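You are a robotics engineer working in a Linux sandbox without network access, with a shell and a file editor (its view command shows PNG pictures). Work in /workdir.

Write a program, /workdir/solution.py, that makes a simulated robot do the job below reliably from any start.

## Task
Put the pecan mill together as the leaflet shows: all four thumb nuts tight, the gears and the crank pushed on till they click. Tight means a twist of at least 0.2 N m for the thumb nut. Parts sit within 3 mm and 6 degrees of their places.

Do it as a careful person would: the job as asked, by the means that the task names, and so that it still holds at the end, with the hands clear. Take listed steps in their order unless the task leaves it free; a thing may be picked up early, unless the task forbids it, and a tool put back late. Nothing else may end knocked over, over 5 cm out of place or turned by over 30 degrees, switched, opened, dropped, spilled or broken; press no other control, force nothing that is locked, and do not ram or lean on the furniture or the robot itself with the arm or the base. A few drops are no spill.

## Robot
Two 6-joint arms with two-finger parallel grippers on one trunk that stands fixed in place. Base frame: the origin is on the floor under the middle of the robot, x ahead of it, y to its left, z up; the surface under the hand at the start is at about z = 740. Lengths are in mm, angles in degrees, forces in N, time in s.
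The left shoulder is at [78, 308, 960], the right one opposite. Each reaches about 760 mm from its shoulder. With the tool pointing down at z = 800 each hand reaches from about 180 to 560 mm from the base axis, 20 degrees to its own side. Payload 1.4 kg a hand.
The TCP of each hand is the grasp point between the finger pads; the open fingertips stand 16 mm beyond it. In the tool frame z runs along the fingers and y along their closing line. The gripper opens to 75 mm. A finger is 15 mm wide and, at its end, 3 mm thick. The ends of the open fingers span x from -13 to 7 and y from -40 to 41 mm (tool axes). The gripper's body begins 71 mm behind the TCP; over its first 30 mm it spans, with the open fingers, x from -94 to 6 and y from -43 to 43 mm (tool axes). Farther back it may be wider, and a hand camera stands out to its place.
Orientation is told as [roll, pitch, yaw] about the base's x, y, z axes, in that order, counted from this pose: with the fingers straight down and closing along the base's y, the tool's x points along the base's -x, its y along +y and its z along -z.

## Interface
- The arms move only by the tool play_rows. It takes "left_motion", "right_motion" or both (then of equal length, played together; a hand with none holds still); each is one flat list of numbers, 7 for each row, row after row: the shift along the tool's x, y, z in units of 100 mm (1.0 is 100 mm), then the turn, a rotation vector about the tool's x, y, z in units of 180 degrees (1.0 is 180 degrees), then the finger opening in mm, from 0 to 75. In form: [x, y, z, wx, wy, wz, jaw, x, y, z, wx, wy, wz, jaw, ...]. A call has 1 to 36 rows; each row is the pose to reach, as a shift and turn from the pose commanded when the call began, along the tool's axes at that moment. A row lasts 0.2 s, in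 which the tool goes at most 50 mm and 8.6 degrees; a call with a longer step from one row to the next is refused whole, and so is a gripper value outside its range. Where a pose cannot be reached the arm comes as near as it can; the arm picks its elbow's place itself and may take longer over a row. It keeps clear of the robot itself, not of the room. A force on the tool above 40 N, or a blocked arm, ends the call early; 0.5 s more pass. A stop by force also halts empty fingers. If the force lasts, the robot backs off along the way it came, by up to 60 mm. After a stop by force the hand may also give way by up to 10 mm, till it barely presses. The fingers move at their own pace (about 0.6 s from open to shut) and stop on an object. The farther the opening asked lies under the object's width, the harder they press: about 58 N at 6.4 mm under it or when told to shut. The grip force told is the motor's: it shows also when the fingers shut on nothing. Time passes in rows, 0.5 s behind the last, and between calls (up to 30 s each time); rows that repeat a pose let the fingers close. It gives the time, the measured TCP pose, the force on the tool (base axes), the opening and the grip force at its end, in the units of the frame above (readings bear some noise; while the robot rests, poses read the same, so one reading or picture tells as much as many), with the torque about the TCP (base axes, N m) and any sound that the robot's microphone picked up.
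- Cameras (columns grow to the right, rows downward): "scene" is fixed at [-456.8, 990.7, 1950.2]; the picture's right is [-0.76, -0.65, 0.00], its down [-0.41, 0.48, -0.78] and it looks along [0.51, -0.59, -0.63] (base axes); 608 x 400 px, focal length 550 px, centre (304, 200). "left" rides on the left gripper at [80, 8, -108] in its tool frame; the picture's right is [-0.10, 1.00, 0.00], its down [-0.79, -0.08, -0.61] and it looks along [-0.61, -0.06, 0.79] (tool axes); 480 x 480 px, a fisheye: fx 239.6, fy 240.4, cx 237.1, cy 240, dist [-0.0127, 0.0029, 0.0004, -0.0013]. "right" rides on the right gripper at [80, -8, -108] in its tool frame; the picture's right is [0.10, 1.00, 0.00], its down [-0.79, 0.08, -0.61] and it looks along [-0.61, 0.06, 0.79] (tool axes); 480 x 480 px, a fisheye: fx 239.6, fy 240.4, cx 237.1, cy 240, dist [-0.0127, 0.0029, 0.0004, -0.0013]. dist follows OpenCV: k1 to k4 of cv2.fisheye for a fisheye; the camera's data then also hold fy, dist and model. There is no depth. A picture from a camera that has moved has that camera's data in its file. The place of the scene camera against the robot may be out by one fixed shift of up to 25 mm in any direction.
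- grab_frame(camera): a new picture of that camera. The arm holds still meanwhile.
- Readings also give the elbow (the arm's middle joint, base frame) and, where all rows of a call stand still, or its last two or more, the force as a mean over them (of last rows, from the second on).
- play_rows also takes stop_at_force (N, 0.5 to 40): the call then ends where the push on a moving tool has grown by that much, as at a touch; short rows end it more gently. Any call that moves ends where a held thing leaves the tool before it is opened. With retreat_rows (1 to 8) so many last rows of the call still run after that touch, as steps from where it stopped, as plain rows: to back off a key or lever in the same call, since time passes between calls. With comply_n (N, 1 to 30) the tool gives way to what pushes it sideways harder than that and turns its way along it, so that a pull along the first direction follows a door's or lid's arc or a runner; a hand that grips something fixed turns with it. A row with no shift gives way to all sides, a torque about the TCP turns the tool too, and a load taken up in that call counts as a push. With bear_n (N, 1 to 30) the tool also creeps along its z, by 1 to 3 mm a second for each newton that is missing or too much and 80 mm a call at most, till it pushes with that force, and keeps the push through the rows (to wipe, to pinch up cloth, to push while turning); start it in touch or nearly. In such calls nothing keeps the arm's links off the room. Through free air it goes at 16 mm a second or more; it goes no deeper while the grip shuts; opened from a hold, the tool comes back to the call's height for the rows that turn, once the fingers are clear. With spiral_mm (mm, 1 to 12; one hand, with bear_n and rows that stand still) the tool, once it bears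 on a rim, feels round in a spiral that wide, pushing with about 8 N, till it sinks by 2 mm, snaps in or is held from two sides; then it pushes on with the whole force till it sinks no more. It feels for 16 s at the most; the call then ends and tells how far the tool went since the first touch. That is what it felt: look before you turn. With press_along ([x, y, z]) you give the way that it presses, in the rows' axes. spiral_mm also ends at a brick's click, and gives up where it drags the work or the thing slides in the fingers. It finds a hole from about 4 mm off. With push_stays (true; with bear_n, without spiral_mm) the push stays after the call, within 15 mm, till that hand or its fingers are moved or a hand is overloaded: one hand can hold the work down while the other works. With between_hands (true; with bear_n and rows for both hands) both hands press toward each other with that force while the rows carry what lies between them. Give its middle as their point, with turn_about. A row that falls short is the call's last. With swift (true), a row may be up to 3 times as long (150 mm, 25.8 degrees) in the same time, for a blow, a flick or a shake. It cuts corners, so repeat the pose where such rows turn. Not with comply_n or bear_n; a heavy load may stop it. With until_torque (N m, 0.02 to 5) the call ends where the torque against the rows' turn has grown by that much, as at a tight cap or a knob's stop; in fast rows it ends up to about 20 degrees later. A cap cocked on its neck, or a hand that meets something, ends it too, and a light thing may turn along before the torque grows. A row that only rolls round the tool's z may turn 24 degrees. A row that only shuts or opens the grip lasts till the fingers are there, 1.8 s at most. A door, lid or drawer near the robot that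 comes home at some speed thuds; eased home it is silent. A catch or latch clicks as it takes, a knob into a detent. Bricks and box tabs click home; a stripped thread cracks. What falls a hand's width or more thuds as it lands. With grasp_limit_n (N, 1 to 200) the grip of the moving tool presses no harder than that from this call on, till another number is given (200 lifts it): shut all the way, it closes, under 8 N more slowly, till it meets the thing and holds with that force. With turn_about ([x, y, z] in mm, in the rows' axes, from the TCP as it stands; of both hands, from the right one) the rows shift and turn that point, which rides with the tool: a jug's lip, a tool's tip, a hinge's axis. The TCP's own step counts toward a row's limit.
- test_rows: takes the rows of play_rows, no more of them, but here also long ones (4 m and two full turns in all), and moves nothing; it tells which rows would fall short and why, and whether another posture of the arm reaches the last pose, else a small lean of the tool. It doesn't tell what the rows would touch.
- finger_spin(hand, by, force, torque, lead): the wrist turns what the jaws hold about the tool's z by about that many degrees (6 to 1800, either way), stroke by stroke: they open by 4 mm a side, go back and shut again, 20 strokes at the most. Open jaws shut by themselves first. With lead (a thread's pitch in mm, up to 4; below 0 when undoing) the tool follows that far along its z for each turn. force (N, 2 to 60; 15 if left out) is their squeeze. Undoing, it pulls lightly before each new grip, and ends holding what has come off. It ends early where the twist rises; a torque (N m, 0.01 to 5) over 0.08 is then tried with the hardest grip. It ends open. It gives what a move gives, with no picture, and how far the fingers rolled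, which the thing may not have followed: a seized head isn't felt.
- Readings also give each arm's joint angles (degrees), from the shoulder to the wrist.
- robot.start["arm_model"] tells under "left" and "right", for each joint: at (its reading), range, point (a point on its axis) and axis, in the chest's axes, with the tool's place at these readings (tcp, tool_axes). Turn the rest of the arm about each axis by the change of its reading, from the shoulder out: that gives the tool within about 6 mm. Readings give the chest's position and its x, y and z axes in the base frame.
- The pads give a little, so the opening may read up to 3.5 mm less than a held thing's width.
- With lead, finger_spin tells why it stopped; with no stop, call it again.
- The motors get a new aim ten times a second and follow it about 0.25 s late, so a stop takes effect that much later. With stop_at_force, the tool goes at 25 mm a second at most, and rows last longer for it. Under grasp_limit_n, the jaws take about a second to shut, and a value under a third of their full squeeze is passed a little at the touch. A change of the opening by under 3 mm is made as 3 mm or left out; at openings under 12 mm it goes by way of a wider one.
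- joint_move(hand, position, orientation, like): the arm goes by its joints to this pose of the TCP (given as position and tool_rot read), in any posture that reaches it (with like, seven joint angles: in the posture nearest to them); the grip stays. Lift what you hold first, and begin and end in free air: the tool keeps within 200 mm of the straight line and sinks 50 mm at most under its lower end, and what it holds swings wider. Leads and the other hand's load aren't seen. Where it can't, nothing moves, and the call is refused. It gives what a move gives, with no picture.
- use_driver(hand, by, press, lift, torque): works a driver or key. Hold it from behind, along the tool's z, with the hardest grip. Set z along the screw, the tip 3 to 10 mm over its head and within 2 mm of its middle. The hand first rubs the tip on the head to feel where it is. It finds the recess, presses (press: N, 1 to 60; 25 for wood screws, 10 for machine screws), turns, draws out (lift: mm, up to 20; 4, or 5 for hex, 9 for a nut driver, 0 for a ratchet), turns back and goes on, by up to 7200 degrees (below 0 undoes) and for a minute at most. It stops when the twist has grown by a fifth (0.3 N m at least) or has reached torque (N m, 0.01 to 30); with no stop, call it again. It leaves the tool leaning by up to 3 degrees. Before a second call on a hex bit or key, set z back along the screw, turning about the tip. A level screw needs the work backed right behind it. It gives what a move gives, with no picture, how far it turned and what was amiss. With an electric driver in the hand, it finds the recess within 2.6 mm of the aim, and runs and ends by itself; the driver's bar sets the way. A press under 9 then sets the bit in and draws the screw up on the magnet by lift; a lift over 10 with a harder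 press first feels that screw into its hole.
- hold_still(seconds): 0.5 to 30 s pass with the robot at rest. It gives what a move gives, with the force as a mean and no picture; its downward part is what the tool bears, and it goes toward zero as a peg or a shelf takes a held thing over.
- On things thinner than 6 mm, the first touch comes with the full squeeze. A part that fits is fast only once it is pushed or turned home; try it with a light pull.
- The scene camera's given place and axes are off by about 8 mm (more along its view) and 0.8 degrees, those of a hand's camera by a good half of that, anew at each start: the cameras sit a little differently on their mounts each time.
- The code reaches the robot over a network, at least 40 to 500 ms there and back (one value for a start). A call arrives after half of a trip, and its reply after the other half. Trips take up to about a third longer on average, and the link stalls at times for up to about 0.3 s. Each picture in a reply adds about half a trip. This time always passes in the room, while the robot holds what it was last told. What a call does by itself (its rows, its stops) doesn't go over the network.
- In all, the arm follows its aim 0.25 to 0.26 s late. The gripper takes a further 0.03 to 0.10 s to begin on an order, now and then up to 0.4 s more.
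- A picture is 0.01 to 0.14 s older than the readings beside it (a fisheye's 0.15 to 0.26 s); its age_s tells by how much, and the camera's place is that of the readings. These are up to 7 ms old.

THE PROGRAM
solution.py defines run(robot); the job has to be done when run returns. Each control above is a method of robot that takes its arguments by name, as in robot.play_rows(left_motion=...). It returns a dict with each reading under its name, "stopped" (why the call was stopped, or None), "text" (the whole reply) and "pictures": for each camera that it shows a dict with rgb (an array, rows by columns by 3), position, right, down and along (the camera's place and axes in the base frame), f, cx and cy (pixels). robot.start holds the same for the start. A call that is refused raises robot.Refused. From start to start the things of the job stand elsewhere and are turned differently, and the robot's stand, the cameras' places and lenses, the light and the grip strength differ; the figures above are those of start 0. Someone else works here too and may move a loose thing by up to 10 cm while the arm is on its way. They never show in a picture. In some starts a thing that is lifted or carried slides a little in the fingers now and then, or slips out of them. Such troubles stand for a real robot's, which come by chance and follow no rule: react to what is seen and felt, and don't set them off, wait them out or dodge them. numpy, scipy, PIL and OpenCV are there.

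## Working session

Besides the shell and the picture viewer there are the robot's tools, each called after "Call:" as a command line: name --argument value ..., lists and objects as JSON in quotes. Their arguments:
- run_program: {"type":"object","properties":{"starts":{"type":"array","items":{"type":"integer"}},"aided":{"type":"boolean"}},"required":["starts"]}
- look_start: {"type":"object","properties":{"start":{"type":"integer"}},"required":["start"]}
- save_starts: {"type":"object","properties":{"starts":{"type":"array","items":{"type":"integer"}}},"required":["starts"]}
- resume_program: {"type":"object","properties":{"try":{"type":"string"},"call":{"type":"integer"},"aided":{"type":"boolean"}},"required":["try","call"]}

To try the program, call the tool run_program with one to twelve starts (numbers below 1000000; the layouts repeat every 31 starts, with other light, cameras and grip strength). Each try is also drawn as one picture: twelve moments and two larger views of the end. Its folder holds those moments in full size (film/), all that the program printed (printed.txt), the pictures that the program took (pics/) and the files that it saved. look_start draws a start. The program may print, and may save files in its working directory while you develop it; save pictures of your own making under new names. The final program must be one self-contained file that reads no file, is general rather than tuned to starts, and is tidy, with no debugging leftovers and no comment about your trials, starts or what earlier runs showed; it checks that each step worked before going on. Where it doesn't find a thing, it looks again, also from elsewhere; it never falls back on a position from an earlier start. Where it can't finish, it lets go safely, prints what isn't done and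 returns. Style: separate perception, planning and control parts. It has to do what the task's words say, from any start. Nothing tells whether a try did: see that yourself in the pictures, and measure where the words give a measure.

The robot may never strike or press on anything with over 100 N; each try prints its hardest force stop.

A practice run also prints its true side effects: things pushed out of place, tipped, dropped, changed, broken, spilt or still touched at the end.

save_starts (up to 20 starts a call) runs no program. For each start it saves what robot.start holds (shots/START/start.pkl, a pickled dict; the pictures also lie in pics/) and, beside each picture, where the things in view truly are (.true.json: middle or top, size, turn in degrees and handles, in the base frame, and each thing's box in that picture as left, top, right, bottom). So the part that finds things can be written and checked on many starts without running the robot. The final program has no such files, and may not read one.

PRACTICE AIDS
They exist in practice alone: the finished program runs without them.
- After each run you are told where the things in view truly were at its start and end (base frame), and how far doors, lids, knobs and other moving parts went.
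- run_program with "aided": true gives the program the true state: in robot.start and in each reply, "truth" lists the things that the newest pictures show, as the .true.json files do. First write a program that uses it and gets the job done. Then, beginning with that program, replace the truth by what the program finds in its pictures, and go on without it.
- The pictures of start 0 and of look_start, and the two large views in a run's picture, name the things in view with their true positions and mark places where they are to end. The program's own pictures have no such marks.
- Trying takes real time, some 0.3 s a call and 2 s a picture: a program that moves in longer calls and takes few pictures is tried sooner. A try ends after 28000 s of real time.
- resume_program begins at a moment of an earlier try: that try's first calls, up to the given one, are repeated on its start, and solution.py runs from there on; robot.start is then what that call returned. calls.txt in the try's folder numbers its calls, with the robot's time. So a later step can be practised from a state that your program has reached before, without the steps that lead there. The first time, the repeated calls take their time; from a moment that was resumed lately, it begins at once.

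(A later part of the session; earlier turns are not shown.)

View /workdir/v/t233.jpg

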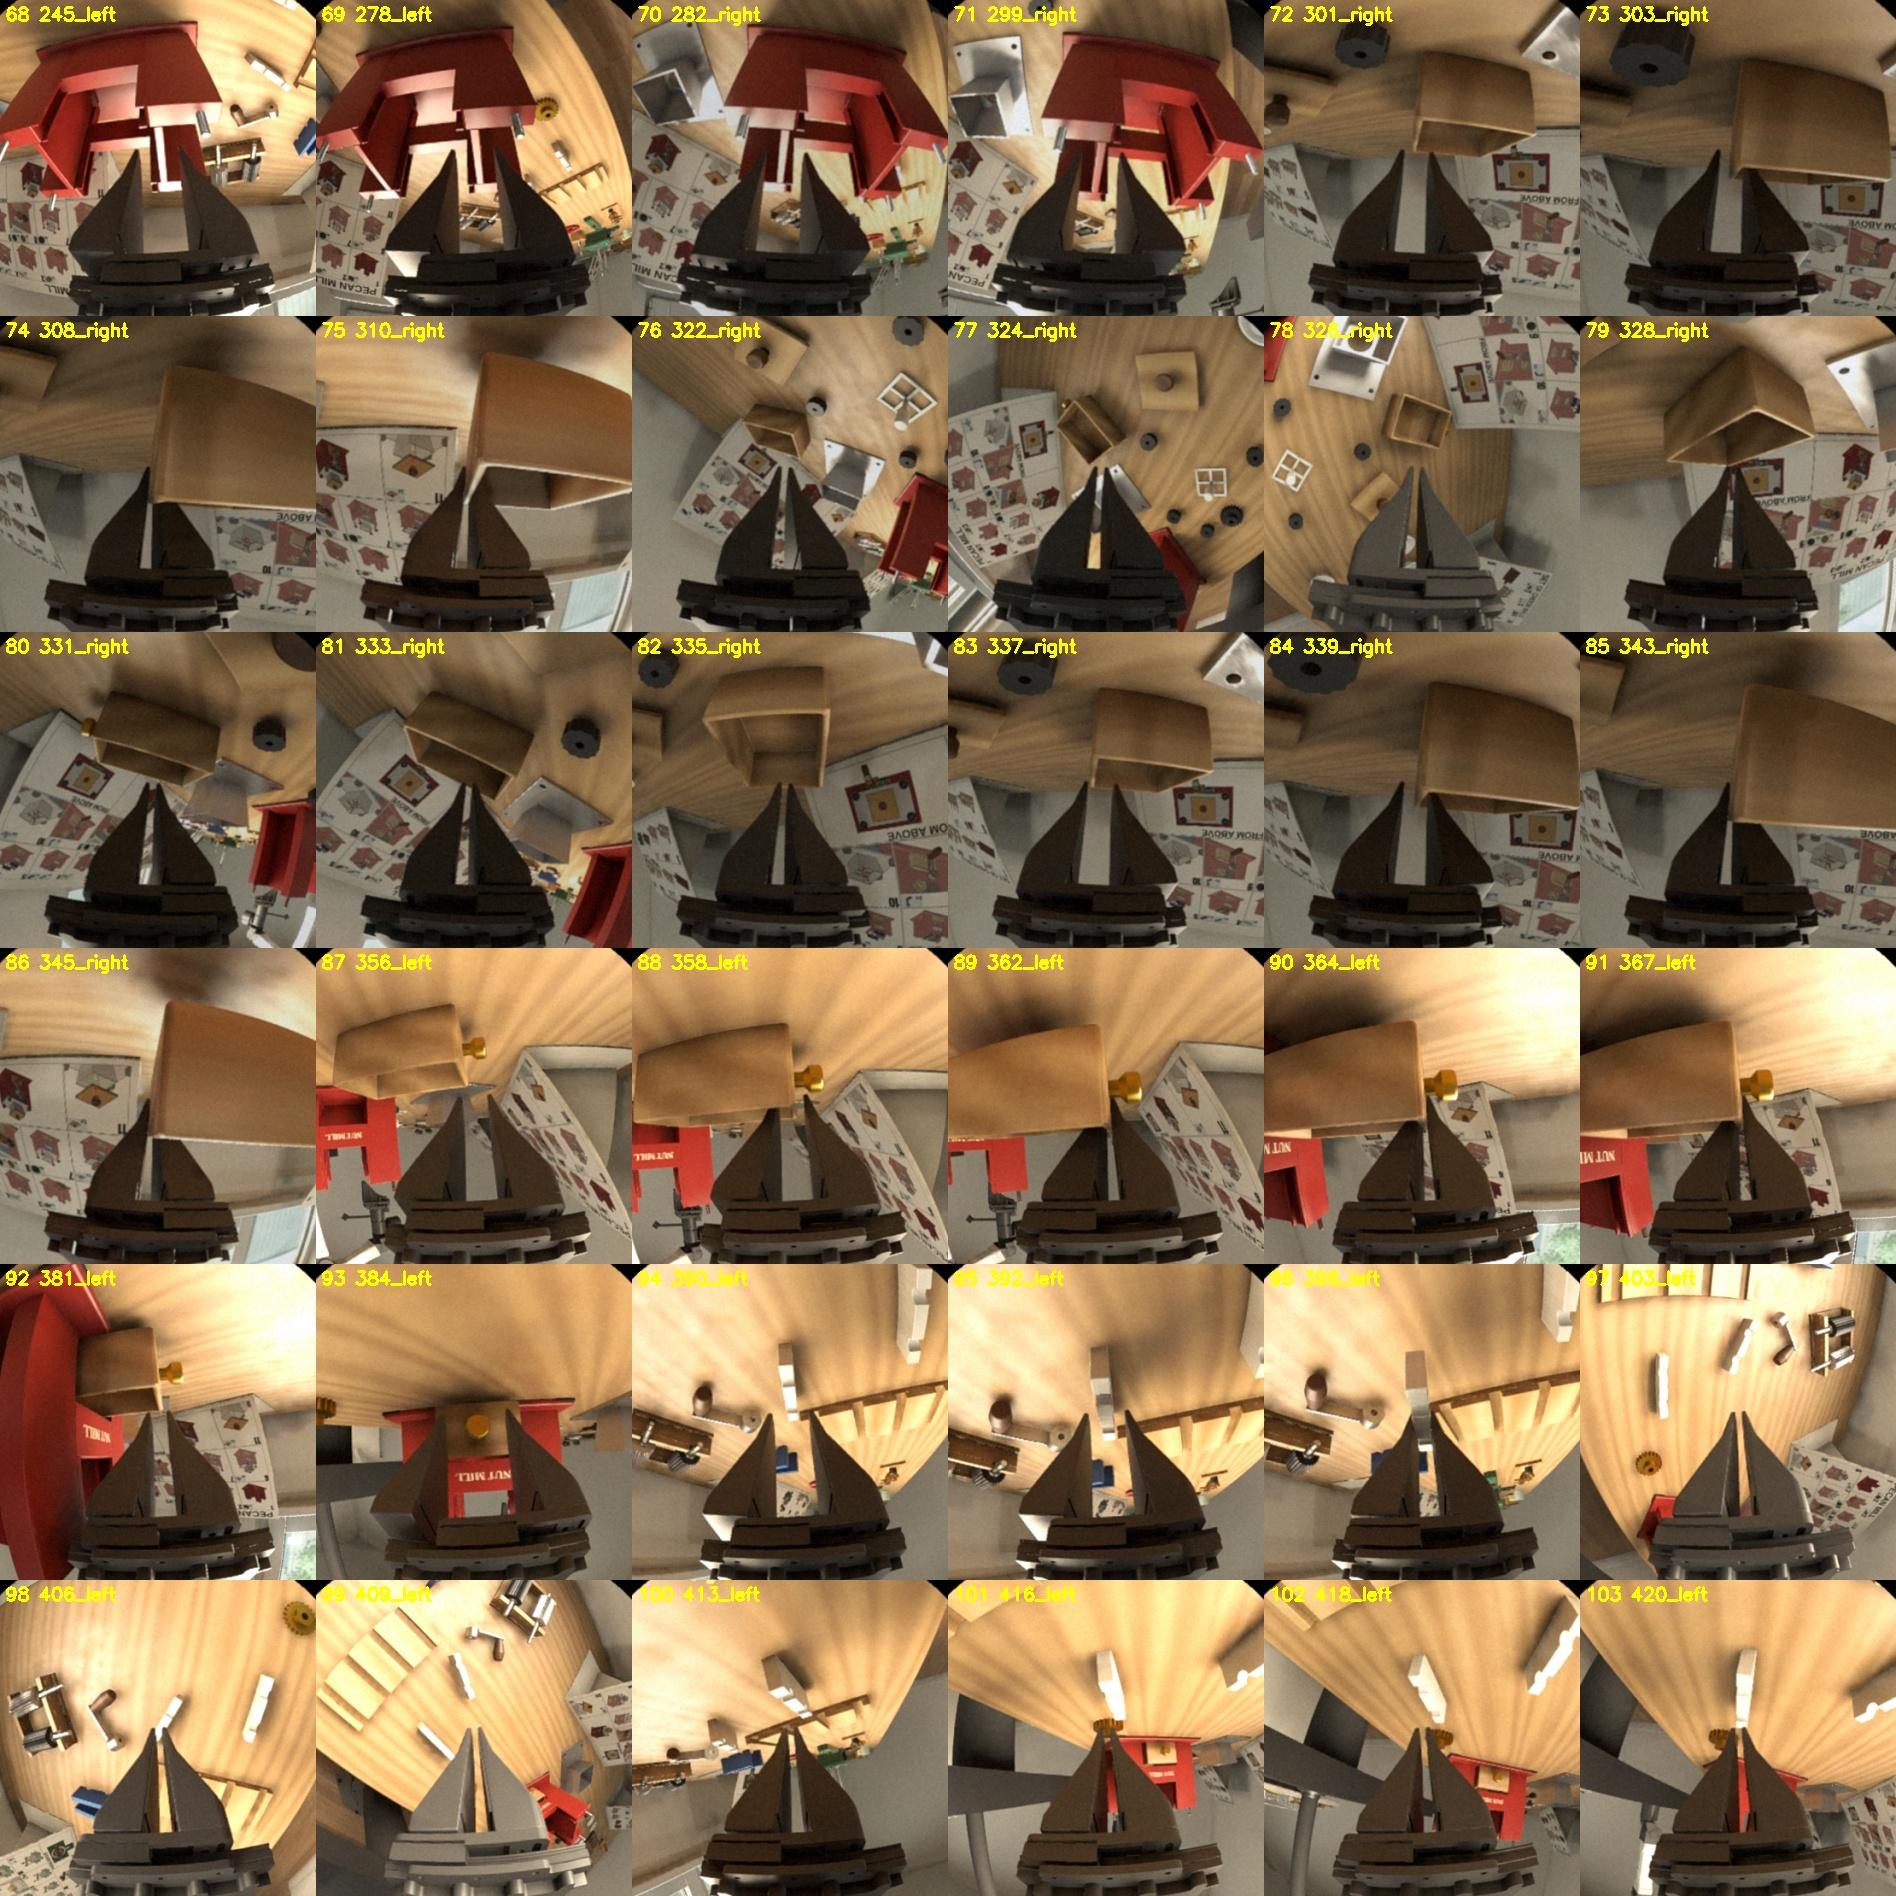

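```bash
cd /workdir; ls; wc -l src/*; cat mk.sh
```

```text
__pycache__
data
dev
loc.py
mk.sh
mont.py
pics
runs
shots
solution.py
src
src_038
src_040
src_041
src_043
src_044
src_045
src_046
src_047
src_048
src_049
src_old
start0
tab.py
tab2.py
v
    14 src/00_head.py
    88 src/10_geometry.py
   117 src/20_shapes.py
   109 src/25_parts.py
   236 src/30_vision.py
   198 src/40_arms.py
    71 src/42_bench.py
   208 src/43_finder.py
   108 src/44_sights.py
   194 src/45_kit.py
   111 src/48_bench.py
   157 src/50_planning.py
   368 src/52_transfer.py
   161 src/54_millplan.py
   264 src/60_control.py
   182 src/62_shop.py
   296 src/64_handling.py
   479 src/66_fitting.py
    90 src/70_job.py
  3451 total
#!/bin/bash
# usage: mk.sh            -> final solution.py (debug lines stripped)
#        mk.sh w 'stmt'   -> dev build with dev/w.py and extra statements
cd /workdir
if [ $# = 0 ]; then (for f in src/*.py; do grep -v '  #D$' $f; echo; echo; done) | python3 -c "import sys;print(sys.stdin.read().rstrip())" > solution.py
else (for f in src/*.py; do cat $f; echo; echo; done; cat dev/$1.py; echo "$2") > solution.py; fi
python3 -m py_compile solution.py
```

```bash
cd /workdir; cat src/64_handling.py
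```

```text
# ---------------------------------------------------------------- control: picking up, laying down, handing over

EMPTY = 0.6  # fingers that shut farther hold nothing
SURE = 0.78  # the match at which a part counts as seen where it is expected


def has_hold(hand, width):
    return max(EMPTY, width - 5.5) < hand.width < width + 3.5


def check_hold(hand, view):
    """Measures how a part sits in the fingers. True if it has slid in them; trouble if there is no telling how."""
    hold = hand.hold
    if hand.width < EMPTY:
        raise Trouble(f"the {hold.kind.name} is no longer in the {hand.name} hand")
    tool, match, slid = sight_held(view, hold.kind, hold.taken, hold.doubt, [0.75, *hold.matches][-1])
    log("  held", round(match, 2), "SLID" * slid, pose_step(inv(hold.taken) @ tool), "w", hand.width)  #D
    if slid or match < 0.5: note(view, f"held {match:.2f}", (hold.kind.shape, inv(tool @ hand.arm.mount), [view.hand]))  #D
    hold.matches.append(match)
    unlike = match < max(0.24, 0.55 * max(hold.matches)) * 0.75 ** hold.part.put_back
    may_lean = slid and hold.kind.small and len(hold.matches) > 1 and hold.part.put_back < 3
    hold.lost = unlike or may_lean or not has_hold(hand, hold.grip.width)
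    if hold.lost:
        raise Trouble(f"the {hold.kind.name} sits askew in the {hand.name} hand")
    hold.grip = hold.grip._replace(tool=tool)
    if slid:
        hold.taken, hold.doubt = tool, 2.0
    return slid


def close_in(shop, pick, doubt, sure, screens=()):
    """Brings the open fingers up to a part, looking twice on the way. Gives the pose at which they are to shut."""
    hand, part, planned = shop.hand(pick.arm), pick.part, pick.part.place
    relative = inv(planned) @ pick.place @ pick.grip.tool
    approach, things = -55 * (planned @ relative)[:3, 2], shop.bench.things(part) + list(screens)
    shop.go(hand, shift(*approach) @ planned @ relative, pick.jaw)
    earlier, earlier_match = planned, 0.0
    for last in (False, True):
        view = hand.look()
        seen, match = sight_part(view, part.kind, part.place, things, doubt + shop.calibration.doubt(view, part.place))
        log("  see", part.kind.name, round(match, 2), pose_step(inv(part.place) @ seen))  #D
        if match < (0.8 * sure if last else sure):
            raise PartAstray(part)
        if match < 0.8 * earlier_match and gap(earlier, seen)[0] > 5:  # this is something behind the part
            seen = earlier
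        earlier, earlier_match, part.place = seen, match, grounded(part.kind, seen)
        if part in shop.bench.loose and gap(planned, seen)[0] > 12:
            raise Trouble(f"the {part.kind.name} lies a little elsewhere")
        if not last:
            hand.glide(shift(*0.27 * approach) @ seen @ relative, pace=8)
    return seen @ relative


def venture(shop, pick):
    """Closes in on a lying part and notes the attempt. A poorer match will do for one that has been looked for again."""
    part, sure = pick.part, SURE * 0.85 ** min(pick.part.strikes, 2)
    part.tried.append(pick.place @ pick.grip.tool)
    return close_in(shop, pick, part.doubt, sure)


def feel_down(shop, pick, tool, relative):
    """Lowers the open fingers round a small part till they touch it or the bench, and gives the pose at which they are to shut.

    A picture tells in which direction the part lies, and the touch how far off. The touch may shift the part.
    """
    hand, kind, place, jaw = shop.hand(pick.arm), pick.part.kind, tool @ inv(relative), pick.grip.width + 10
    room, ray = headroom(kind, tool @ inv(pick.grip.tool), tool, jaw), unit((place - hand.tool @ hand.arm.mount)[:3, 3])
    if room is None:
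        return tool
    hand.arrive(shift(z=8 - room) @ tool, -4 * Z, 1.5)
    hand.glide(shift(z=-5 - room) @ tool, pace=1.5, force=-1.2 * Z, jaw=jaw)
    higher = (hand.tool - tool)[2, 3] + room + 0.5
    log("  touch", room, round(higher, 1), (hand.tool - tool)[:2, 3], ray)  #D
    place = shift(*higher * ray[:2] * ray[2] / (ray[2] ** 2 + 0.12), higher) @ place
    hand.glide(shift(z=7) @ hand.tool, pace=3)
    seen, match = sight_part(hand.look(), kind, place, shop.bench.things(pick.part), bench_doubt(place, 4, 0.4, 2, 1))
    log("  see again", round(match, 2), (seen - place)[:3, 3])  #D
    tool = (seen if match > 0.7 else place) @ relative
    hand.arrive(tool, -5 * Z, 1.2)
    return tool


def seize(hand, pick, tool):
    """Shuts the fingers on a part if they have come round it. Gives by how much they miss their pose."""
    if gap(hand.tool, tool)[0] > 2.5:
        hand.glide(tool, pace=3)
    if gap(hand.tool, tool)[0] > 2.5 and not pick.part.kind.small:
        hand.arrive(tool, 8 * tool[:3, 2], 1.5)
    if np.all(abs(pose_step(inv(tool) @ hand.tool)[:3]) < (5, 7, 9)):
        there = hand.tool
        hand.grip(0)
        for _ in range(2):
            if hand.width > pick.grip.width + 3.5:  # the fingertips have met something wider beyond the spot
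                log("  too wide", hand.width, pose_step(inv(tool) @ there))  #D
                hand.grip(pick.jaw)
                hand.glide(there @ shift(z=-4), pace=2)
                there, tool = hand.tool, tool @ shift(z=-2)
                hand.grip(0)
        log("  shut", pose_step(inv(tool) @ there), "w", hand.width)  #D
        if has_hold(hand, pick.grip.width):
            return pose_step(inv(tool) @ there)
    log("  missed", pose_step(inv(tool) @ hand.tool))  #D
    hand.grip(pick.jaw)
    hand.withdraw(55)
    raise Trouble(f"the fingers have missed the {pick.part.kind.name}")


def take(shop, pick):
    """Picks a part up from the bench."""
    log("take", pick.part.kind.name, pick.part.place[:3, 3].round(), pick.arm.side, "cost", round(pick.cost, 1), "jaw", pick.jaw, "z", (pick.place @ pick.grip.tool)[:3, 2])  #D
    hand, part = shop.call(pick.arm), pick.part
    relative = inv(part.place) @ pick.place @ pick.grip.tool
    tool = venture(shop, pick)
    if part.kind.small:
        tool = feel_down(shop, pick, tool, relative)
    hand.hold = Hold(hand.arm, part, pick.grip, seize(hand, pick, tool))
    shop.bench.loose.remove(part)
    shop.bench.handled.add(part.kind)
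    hand.glide(shift(z=40) @ hand.arm.tool(hand.goal), pace=6)
    check_hold(hand, hand.look())
    part.tried.pop()
    return hand


def let_go(hand, slack=SEAT_SLACK + 2):
    """Opens the fingers where they are, without a jerk."""
    width, hand.hold = max(hand.hold.grip.width, hand.width), None
    hand.relax()
    hand.grip(min(OPEN, width + slack))


def lay_down(shop, hand, place):
    log("lay", hand.hold.kind.name, place[:3, 3].round())  #D
    hold = hand.hold
    shop.go(hand, shift(z=40) @ place @ hold.grip.tool)
    if check_hold(hand, hand.look()):
        raise Trouble(f"the {hold.kind.name} has slid in the fingers")
    hand.glide(shift(z=4) @ place @ hold.grip.tool)
    hand.glide(shift(z=-1) @ place @ hold.grip.tool, pace=1.5, force=-1.2 * Z)
    log("  down", pose_step(inv(place) @ hand.tool @ inv(hold.grip.tool)))  #D
    let_go(hand, PICK_SLACK)
    hold.part.place = place
    shop.bench.loose.append(hold.part)
    hand.withdraw(55)


def hand_over(shop, giver, put):
    log("hand over", giver.hold.kind.name, "to grip", put.taker.grip.width)  #D
    shop.go(giver, put.place @ giver.hold.grip.tool)
    if check_hold(giver, giver.look()):
        raise Trouble(f"the {giver.hold.kind.name} has slid in the fingers")
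    taker, offered = shop.other(giver), Part(giver.hold.kind, giver.tool @ inv(giver.hold.grip.tool))
    pick = put.taker._replace(part=offered, place=offered.place @ inv(put.place) @ put.taker.place)
    tool = close_in(shop, pick, spread(3, 3, 3, 2, 2, 2), 0.55, [(hand_shape(round(giver.width)), giver.tool)])
    taker.hold = Hold(taker.arm, giver.hold.part, pick.grip, seize(taker, pick, tool))
    taker.hold.doubt = 2.0
    taker.relax()
    let_go(giver, 8)
    giver.withdraw()
    shop.park(giver)
    check_hold(taker, taker.look())


def holder(shop):
    return next((hand for hand in shop.hands if hand.hold), None)


def set_aside(shop, hand, mill, kept_free):
    """Lays a held part down where it is out of the way."""
    put = plan_aside(shop.arms, shop.bench, [hand.hold], mill, kept_free, -1.0)
    if not put.hold:
        raise Trouble(f"there is no room for the {hand.hold.kind.name}")
    lay_down(shop, hand, put.place)


def put_back(shop, hand):
    """Lays a part down by touch, however it sits in the fingers: where it was if that can be. Then it is looked for."""
    hold, bench = hand.hold, shop.bench
    log("put back", hold.kind.name)  #D
    hold.grip, hold.lost = hold.meant, True
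    homes = hold.part.place @ hold.kind.turns
    strains = bench_strains(hand.arm, [hold.grip], homes, bench.obstacles(), least=-3.0)[0]
    home = homes[strains.argmin()]
    if strains.min() == np.inf or not has_hold(hand, hold.grip.width):
        put = plan_aside(shop.arms, bench, [hold], bench.mill, footprint((LANE, bench.mill)), -3.0)
        home = put.place if put.hold else home if strains.min() < np.inf else plan_drop(hold, bench)
        if home is None:
            raise Trouble(f"there is no room for the {hold.kind.name}")
    shop.go(hand, shift(z=45) @ home @ hold.grip.tool)
    for height in range(36, -10, -9):
        hand.glide(tool := shift(z=height) @ home @ hold.grip.tool, pace=3)
        if (hand.tool - tool)[2, 3] > 8:
            break
    let_go(hand, PICK_SLACK + 6)
    hand.withdraw(55)
    shop.search([home[:3, 3]])
    for part in bench.loose:
        if part.kind is hold.kind:
            part.put_back = hold.part.put_back + 1


def move_aside(shop, part, mill, kept_free):
    """Moves a loose part out of the way, if a hand can. The mill is to stand at a place."""
    for clutter in (shop.bench.clutter, []):
        holds = any_picks(shop.arms, part, shop.bench.obstacles(part) + clutter)
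        put = plan_aside(shop.arms, shop.bench, holds, mill, kept_free) if holds else NO_PUT
        if put.hold:
            set_aside(shop, take(shop, put.hold), mill, kept_free)
            return True
    return False


def regrasp(shop, hand, seat):
    bench = shop.bench
    bench.spurned.append((hand.arm, hand.hold.meant))
    onward = onward_costs(shop.arms, seat, bench)
    for clutter in (bench.clutter, []):
        put = plan_regrasp(shop.arms, bench, [hand.hold], onward, bench.obstacles() + clutter, -1.0)
        if put.hold:
            return hand_over(shop, hand, put) if put.taker else lay_down(shop, hand, put.place)
    raise Trouble(f"the {seat.kind.name} cannot be taken anew")


def rake_in(shop, part):
    """Draws a part that no hand can take over the bench, with shut fingers on its top. False if that cannot be either."""
    rake = plan_rake(shop.arms, shop.bench, part)
    if rake:
        log("rake", part.kind.name, part.place[:3, 3].round(), rake.arm.side, round(rake.cost, 1), rake.step, "z", rake.tool[:3, 2])  #D
        hand, grip = shop.call(rake.arm), Grip(inv(part.place) @ shift(z=RAKE_HOVER) @ rake.tool, 0, 0)
        above = venture(shop, Pick(0, rake.arm, grip, part, part.place, 0))
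        hand.arrive(above, -6 * Z, 2)
        hand.glide(shift(z=-RAKE_HOVER - 8) @ above, pace=1.5, force=-1.2 * Z)
        tool = shift(z=(hand.tool - above)[2, 3]) @ above
        log("  rake down", round((hand.tool - above)[2, 3] + RAKE_HOVER, 1))  #D
        hand.lean(tool, -2.2 * Z)
        hand.glide(shift(*rake.step) @ tool, pace=2, force=-2.2 * Z + unit(rake.step))
        log("  raked", (hand.tool - tool)[:3, 3])  #D
        hand.glide(shift(*rake.step + 30 * Z) @ tool)
        hand.withdraw(30)
        shop.bench.loose.remove(part)
        shop.search([part.place[:3, 3] + 0.7 * rake.step])
    return bool(rake)


def check_access(shop, part, patience):
    """Blames the mill for a part that has often been tried for in vain: soon if it is hemmed in, later if it only lies near."""
    bench = shop.bench
    if part.strikes > 3 and (part in hemmed_in(shop.arms, bench) or part.strikes > patience and gap(part.place, bench.mill)[0] < 200):
        part.tried.clear()
        raise OutOfReach(f"the mill keeps the hands from the {part.kind.name}")


def make_way(shop, seat):
    """Does something about a part that no hand can bring to its seat."""
    bench = shop.bench
    parts = [part for part in bench.loose if part.kind is seat.kind]
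    if seat_costs(shop.arms, seat, bench.mill, bench.obstacles(*bench.loose))[:, seat.kind.handy | (seat.kind is CRANK)].min() == np.inf:
        raise OutOfReach(f"no hand reaches the {seat.kind.name}'s place")
    blocker = find_blocker(shop.arms, bench, seat)
    near = [(Shape([barrel(110, (0, 1))]), upright(part.place)) for part in parts]
    kept_free = np.any([footprint(thing) for thing in near + [(LANE, bench.mill)]], axis=0)
    part = parts[shop.chance.integers(len(parts))]
    if blocker and move_aside(shop, blocker, bench.mill, kept_free):
        return
    if any_picks(shop.arms, part, bench.obstacles(part)):
        raise OutOfReach(f"no hand can bring the {seat.kind.name} to its place")
    check_access(shop, part, 5)
    if not rake_in(shop, part):
        part.tried.append(part.place)
        raise PartAstray(part)


def fetch(shop, seat):
    """Gets a part into a hand with a grip that can seat it. Gives the hand, and the part's place in the mill's axes."""
    bench, regrasps = shop.bench, 0
    for _ in range(12):
        hand = holder(shop)
        if hand and hand.hold.kind is not seat.kind:
            set_aside(shop, hand, bench.mill, footprint((LANE, bench.mill)))
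        elif hand:
            stop = best_stop(hand.hold, seat, bench)
            if stop is not None:
                return hand, stop
            if (regrasps := regrasps + 1) > 3:
                break
            regrasp(shop, hand, seat)
        elif not any(part.kind is seat.kind for part in bench.loose):
            shop.search([])
            if not any(part.kind is seat.kind for part in bench.loose):
                raise Trouble(f"the {seat.kind.name} is not to be found")
        elif pick := plan_fetch(shop.arms, bench, seat):
            check_access(shop, pick.part, 7)
            take(shop, pick)
        else:
            make_way(shop, seat)
    raise OutOfReach(f"no good grip on the {seat.kind.name} is to be had")
```

```bash
cd /workdir; cat src/62_shop.py src/70_job.py
```

```text
# ---------------------------------------------------------------- control: getting about and looking round

UNKNOWN = [(ROBOT, np.eye(4)), (Shape([box((-500, 1500), (-900, 900), (700, OVERHEAD - 30))]), np.eye(4))]
SLIM = 4.0  # the opening at which the fingers hide the least


class Shop:
    """Both hands, and what they know of the bench."""

    def __init__(self, robot):
        self.link = Link(robot)
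        self.hands = [Hand(self.link, name) for name in SIDES]
        self.arms = [hand.arm for hand in self.hands]
        self.calibration, self.bench, self.chance = Calibration(self.arms), None, np.random.default_rng(0)

    def hand(self, arm):
        return self.hands[self.arms.index(arm)]

    def other(self, hand):
        return self.hands[hand is self.hands[0]]

    def lacking(self):
        return self.bench.lacking(*[hand.hold for hand in self.hands if hand.hold])

    @staticmethod
    def balls(hand, jaw=None):
        """Balls round a hand and what it holds, in tool axes; also with the fingers at another opening."""
        narrow, wide = sorted((round(hand.width), round(hand.width if jaw is None else jaw)))
        held = [carried(inv(hand.hold.grip.tool), hand.hold.kind.balls)] if hand.hold else []
        return np.vstack([hand_balls(wide), hand_balls(narrow)[:60 * (wide > narrow + 8):3], *held])

    def body(self, hand):
        return arm_body(hand.side, hand.joints, hand.tool, self.balls(hand))

    def go(self, hand, goal, jaw=None):
        """Takes a hand round all that is known to a pose or to joint angles. If it meets something, it backs off."""
        if hand.jaw == 0 and not hand.hold:
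            hand.release(hand.width + 12)
        start, goal = hand.goal, hand.arm.joints(goal) if goal.ndim == 2 else goal
        obstacles = (self.bench.obstacles() if self.bench else UNKNOWN) + [self.body(self.other(hand))]
        for clutter in (self.bench.clutter if self.bench else [], []) if leeway(goal) > -2 else ():
            way, lack = route(hand.arm, start, goal, self.balls(hand, jaw), obstacles + clutter, hand.bumps, self.chance, bool(hand.hold))
            if lack > 15: log("  route lacks", round(lack), way is not None and len(way), bool(clutter))  #D
            if way is not None:
                try:
                    return hand.travel(way, jaw, max(35 - lack, 14))
                except Stopped as stop:
                    if "left the tool" not in str(stop):
                        hand.retrace([start, *way])
                    raise
        raise NoWay(f"the {hand.name} hand finds no way")

    def park(self, hand):
        if abs(hand.goal - PARK).max() > 5:
            self.go(hand, PARK)

    def call(self, arm):
        """The hand of an arm, with the other one out of its way."""
        hand = self.hand(arm)
        self.park(self.other(hand))
        return hand

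    def vantages(self, hand, spot, outlook, screens):
        """Joint positions, well clear of all that is known, at which a hand sees a spot past some screens."""
        choices = lookouts(hand.arm, spot, outlook)
        tools, obstacles = hand.arm.tool(choices), self.bench.obstacles() + self.bench.clutter
        obstacles += [self.body(other) for other in self.hands if other.hold]
        clear = np.isfinite(strain(hand.arm, tools[:, None], OPEN, obstacles, 4.0))
        clear &= clearance(carried(tools, hand_balls(OPEN)), obstacles) > 25
        for shape, place in screens:
            target = apply(inv(place), [spot])
            if shape.depth(target)[0] > 5 and shape.radius > 50:
                clear[clear] = [not shape.hides(target, eye, 4.0)[0] for eye in (inv(place) @ tools[clear] @ hand.arm.mount)[:, :3, 3]]
        return choices[clear]

    def gaze(self, hand, spot, count, outlook=GAZE):
        """Up to so many pictures of a spot, one after the other, from unlike sides."""
        if self.bench:
            choices = self.vantages(hand, spot, outlook, self.bench.things() if spot[2] < TABLE + 140 else [])
        else:
            choices = lookouts(hand.arm, spot, outlook._replace(lowest=OVERHEAD))
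        for joints in spread_out(choices, [*SURVEY, *hand.lookouts[-9:]], min(count, len(choices))):
            hand.lookouts.append(joints)
            try:
                self.go(self.call(hand.arm), joints, SLIM)
            except (Stopped, NoWay):
                continue
            yield hand.look()

    def gaze_near(self, spot, count, outlook=GAZE):
        """Pictures of a spot by the free hand that is nearer to it, and by the other if these are too few."""
        hands = sorted((hand for hand in self.hands if not hand.hold), key=lambda hand: -hand.side * spot[1])
        return islice((view for hand in hands for view in self.gaze(hand, spot, count, outlook)), count)

    def overview(self):
        views = []
        for hand in self.hands:
            if not hand.hold:
                for joints in SURVEY:
                    self.go(self.call(hand.arm), joints, SLIM)
                    views.append(hand.look())
        return views

    def fit_mounts(self, start):
        """Finds how the cameras sit on the hands."""
        views = []
        for hand in self.hands:
            own = [View(start["pictures"][hand.name], hand.arm, hand.width)]
            hand.travel([PARK], OPEN)
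            own.append(hand.look())
            hand.arm.mount = inv(max((fit_mount(view) for view in own), key=lambda fit: fit.score).place)
            views += own
        return views

    def locate_mill(self, views):
        """Finds the frame from closer pictures of where some pictures show red, or of where it was. These are added to them."""
        for count in (4, 7):
            spot = spot_mill(views)[0] if views else self.bench.mill[:3, 3]
            target = spot + (TOP if self.bench else 90) * Z
            close = [view for hand in self.hands if not hand.hold for view in self.gaze(hand, target, count)]
            views += close
            mill = find_mill(close, spot, self.calibration) if close else None
            if mill:
                return mill
        raise Trouble("the mill's frame is not to be found")

    def survey(self):
        """Finds the frame, the parts and the free room on the bench."""
        views = self.fit_mounts(self.link.robot.start) + self.overview()
        mill = self.locate_mill(views)
        finds, doubtful = take_stock(views, KIT, Bench(mill.place), self.calibration)
        places = settle(finds, self.calibration)
        self.bench = Bench(mill.place)
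        for find, place in zip(finds, places):
            self.bench.add(find.kind, place)
        log("stock", self.bench.mill[:2, 3], round(yaw_of(self.bench.mill)), "lacking", [k.name for k in self.lacking()], [a.errors for a in self.arms])  #D
        self.chart(views)
        if self.lacking():
            self.search(doubtful, views)
            self.chart(views)

    def chart(self, views):
        self.bench.chart(bare_share(views, self.bench.things() + [(CHEST, np.eye(4))]) > 0.5)

    def search(self, spots, views=None):
        """Looks for the lacking parts: at some spots, and then wherever the pictures show the least."""
        views, around = ([], spots[0] if spots else None) if views is None else (views, None)
        for attempt, mark in enumerate((1.0, 0.96, 0.91, 0.85)):
            if attempt == 2 and around is not None or not (spots or views):
                views, around = views + self.overview(), None
            for spot in spots[:2]:
                views += self.gaze_near(np.r_[spot[:2], TABLE + 10], 3, CLOSE if attempt else GAZE)
            for spot in list(least_seen(views, self.bench, 2, around)) if attempt or around is None else ():
                views += self.gaze_near(spot, 3)
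            finds, spots = take_stock(views, self.lacking(), self.bench, self.calibration, around, mark=mark)
            for find in finds:
                self.bench.add(find.kind, self.inspect(find) if find.kind.tumbles and find.kind in self.bench.handled else find.place)
            log("search", attempt, len(views), [(f.kind.name, f.place[:3, 3].round(), round(f.score, 2)) for f in finds], "doubtful", np.round(spots))  #D
            if not self.lacking():
                return

    def inspect(self, find):
        """The place of a found part by pictures from close by and low down, which tell better how it lies."""
        spot = apply(find.place, find.kind.shape.centre)
        views = list(self.gaze_near(spot, 4, SIDELONG))
        views += self.gaze_near(spot, 5 - len(views), CLOSE._replace(distances=(170, 220)))
        finds = take_stock(views, {find.kind: 1}, self.bench, self.calibration, spot, 70)[0] if len(views) > 2 else []
        log("  inspect", len(views), [(f.place[:3, 3], f.place[:3, 2] * 10, round(f.score, 2)) for f in [find, *finds]], true_all(self, find.kind))  #D
        for view in views[:3]: note(view, "inspect", ((finds or [find])[0].kind.shape, inv(view.camera) @ (finds or [find])[0].place, [view.hand]))  #D
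        return (finds or [find])[0].place

    def look_at_mill(self, hand, view, sideways=3.0, yaw=1.0):
        """The mill's place as a hand sees it from where it is, which is what counts for that hand's next moves."""
        held = [(hand.hold.kind.shape, hand.tool @ inv(hand.hold.grip.tool))] if hand.hold else []
        mill, match = sight_mill(view, self.bench, self.calibration, held, sideways, yaw)
        log("  mill", hand.name, round(match, 2), pose_step(inv(self.bench.mill) @ mill))  #D
        if match < 0.4:
            raise MillAstray("the mill is not where it was")
        far, wide = gap(upright(mill), self.bench.mill)
        if far > 6 or wide > 2.5:
            self.bench.mill = upright(mill)
        return mill
# ---------------------------------------------------------------- the job

MISHAPS = (Trouble, ArithmeticError, LookupError, ValueError)  # a reckoning, too, may fail on odd readings


def recover(shop, troubles):
    """Brings the hands and what is known of the bench in order again after a step has gone wrong in some ways."""
    spots, bench, trouble = [], shop.bench, troubles[-1]
    if isinstance(trouble, PartAstray):
        bench.loose = [part for part in bench.loose if part is not trouble.part]
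        spots.append(trouble.part.place[:3, 3])
    for hand in shop.hands:
        if hand.hold and hand.width < EMPTY:
            spots.append(hand.tool[:3, 3])
            hand.hold = None
        if not hand.hold and abs(hand.goal - PARK).max() > 5:
            if hand.jaw == 0:
                hand.grip(hand.width + 12)
            hand.withdraw(30)
    if isinstance(trouble, MillAstray):
        ways = shop.locate_mill([]).place @ SPINS[::12]  # seated parts hide what tells its front from its back
        bench.mill = ways[gap(bench.mill, ways)[1].argmin()]
    hand = holder(shop)
    if hand and len(troubles) % 3 == 0:
        bench.spurned.append((hand.arm, hand.hold.meant))
        hand.hold.lost = True
    if hand and (hand.hold.lost or not has_hold(hand, hand.hold.grip.width)):
        put_back(shop, hand)
    elif spots and shop.lacking():
        shop.search(spots)
    if isinstance(trouble, OutOfReach) or isinstance(trouble, Awkward) and sum(isinstance(t, Awkward) for t in troubles) % 2 == 0:
        bench.shunned.append(bench.mill)
        stand_mill(shop)


def attempt(shop, step, *arguments):
    """Does a step, and tries again when it goes wrong."""
    troubles = []
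    for hand in shop.hands:
        hand.bumps.clear()
    while len(troubles) < 12:
        try:
            if troubles and shop.bench:
                recover(shop, troubles)
            return step(shop, *arguments)
        except MISHAPS as trouble:
            troubles.append(trouble)
            print(f"Trying again: {trouble}.")
            log("TROUBLE", trouble, trace=True)  #D
    raise troubles[-1]


def steps():
    """The job's steps in the leaflet's order, each with what it is called."""
    yield "finding the parts", Shop.survey
    yield "standing the frame within reach", stand_mill
    for seat in LEAFLET:
        yield f"putting the {seat.kind.name} in", put_in, BOX_START if seat is BOX_SEAT else seat
        if seat is BOX_SEAT:
            yield "sliding the catch box home", slide_box_home
        if seat in NUT_SEATS:
            yield "tightening the thumb nut", screw_down, seat


def clear_away(shop):
    """Lays down what is still held, and takes the hands out of the way."""
    if holder(shop):
        put_back(shop, holder(shop))
    for hand in shop.hands:
        shop.park(hand)


def run(robot):
    shop, left = Shop(robot), list(steps())
    shop, left = dev_begin(robot, shop, left)  #D
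    try:
        while left:
            dev_step(shop, left)  #D
            if dev_attempt(shop, left): continue  #D
            attempt(shop, *left[0][1:])
            left.pop(0)
    except MISHAPS as trouble:
        print(f"Giving up: {trouble}. Not done: {'; '.join(step[0] for step in left)}.")
    try:
        attempt(shop, clear_away)
    except MISHAPS as trouble:
        print(f"The hands are not clear: {trouble}.")
    if not left:
        print("The mill is put together.")
    dev_end(shop)  #D
```

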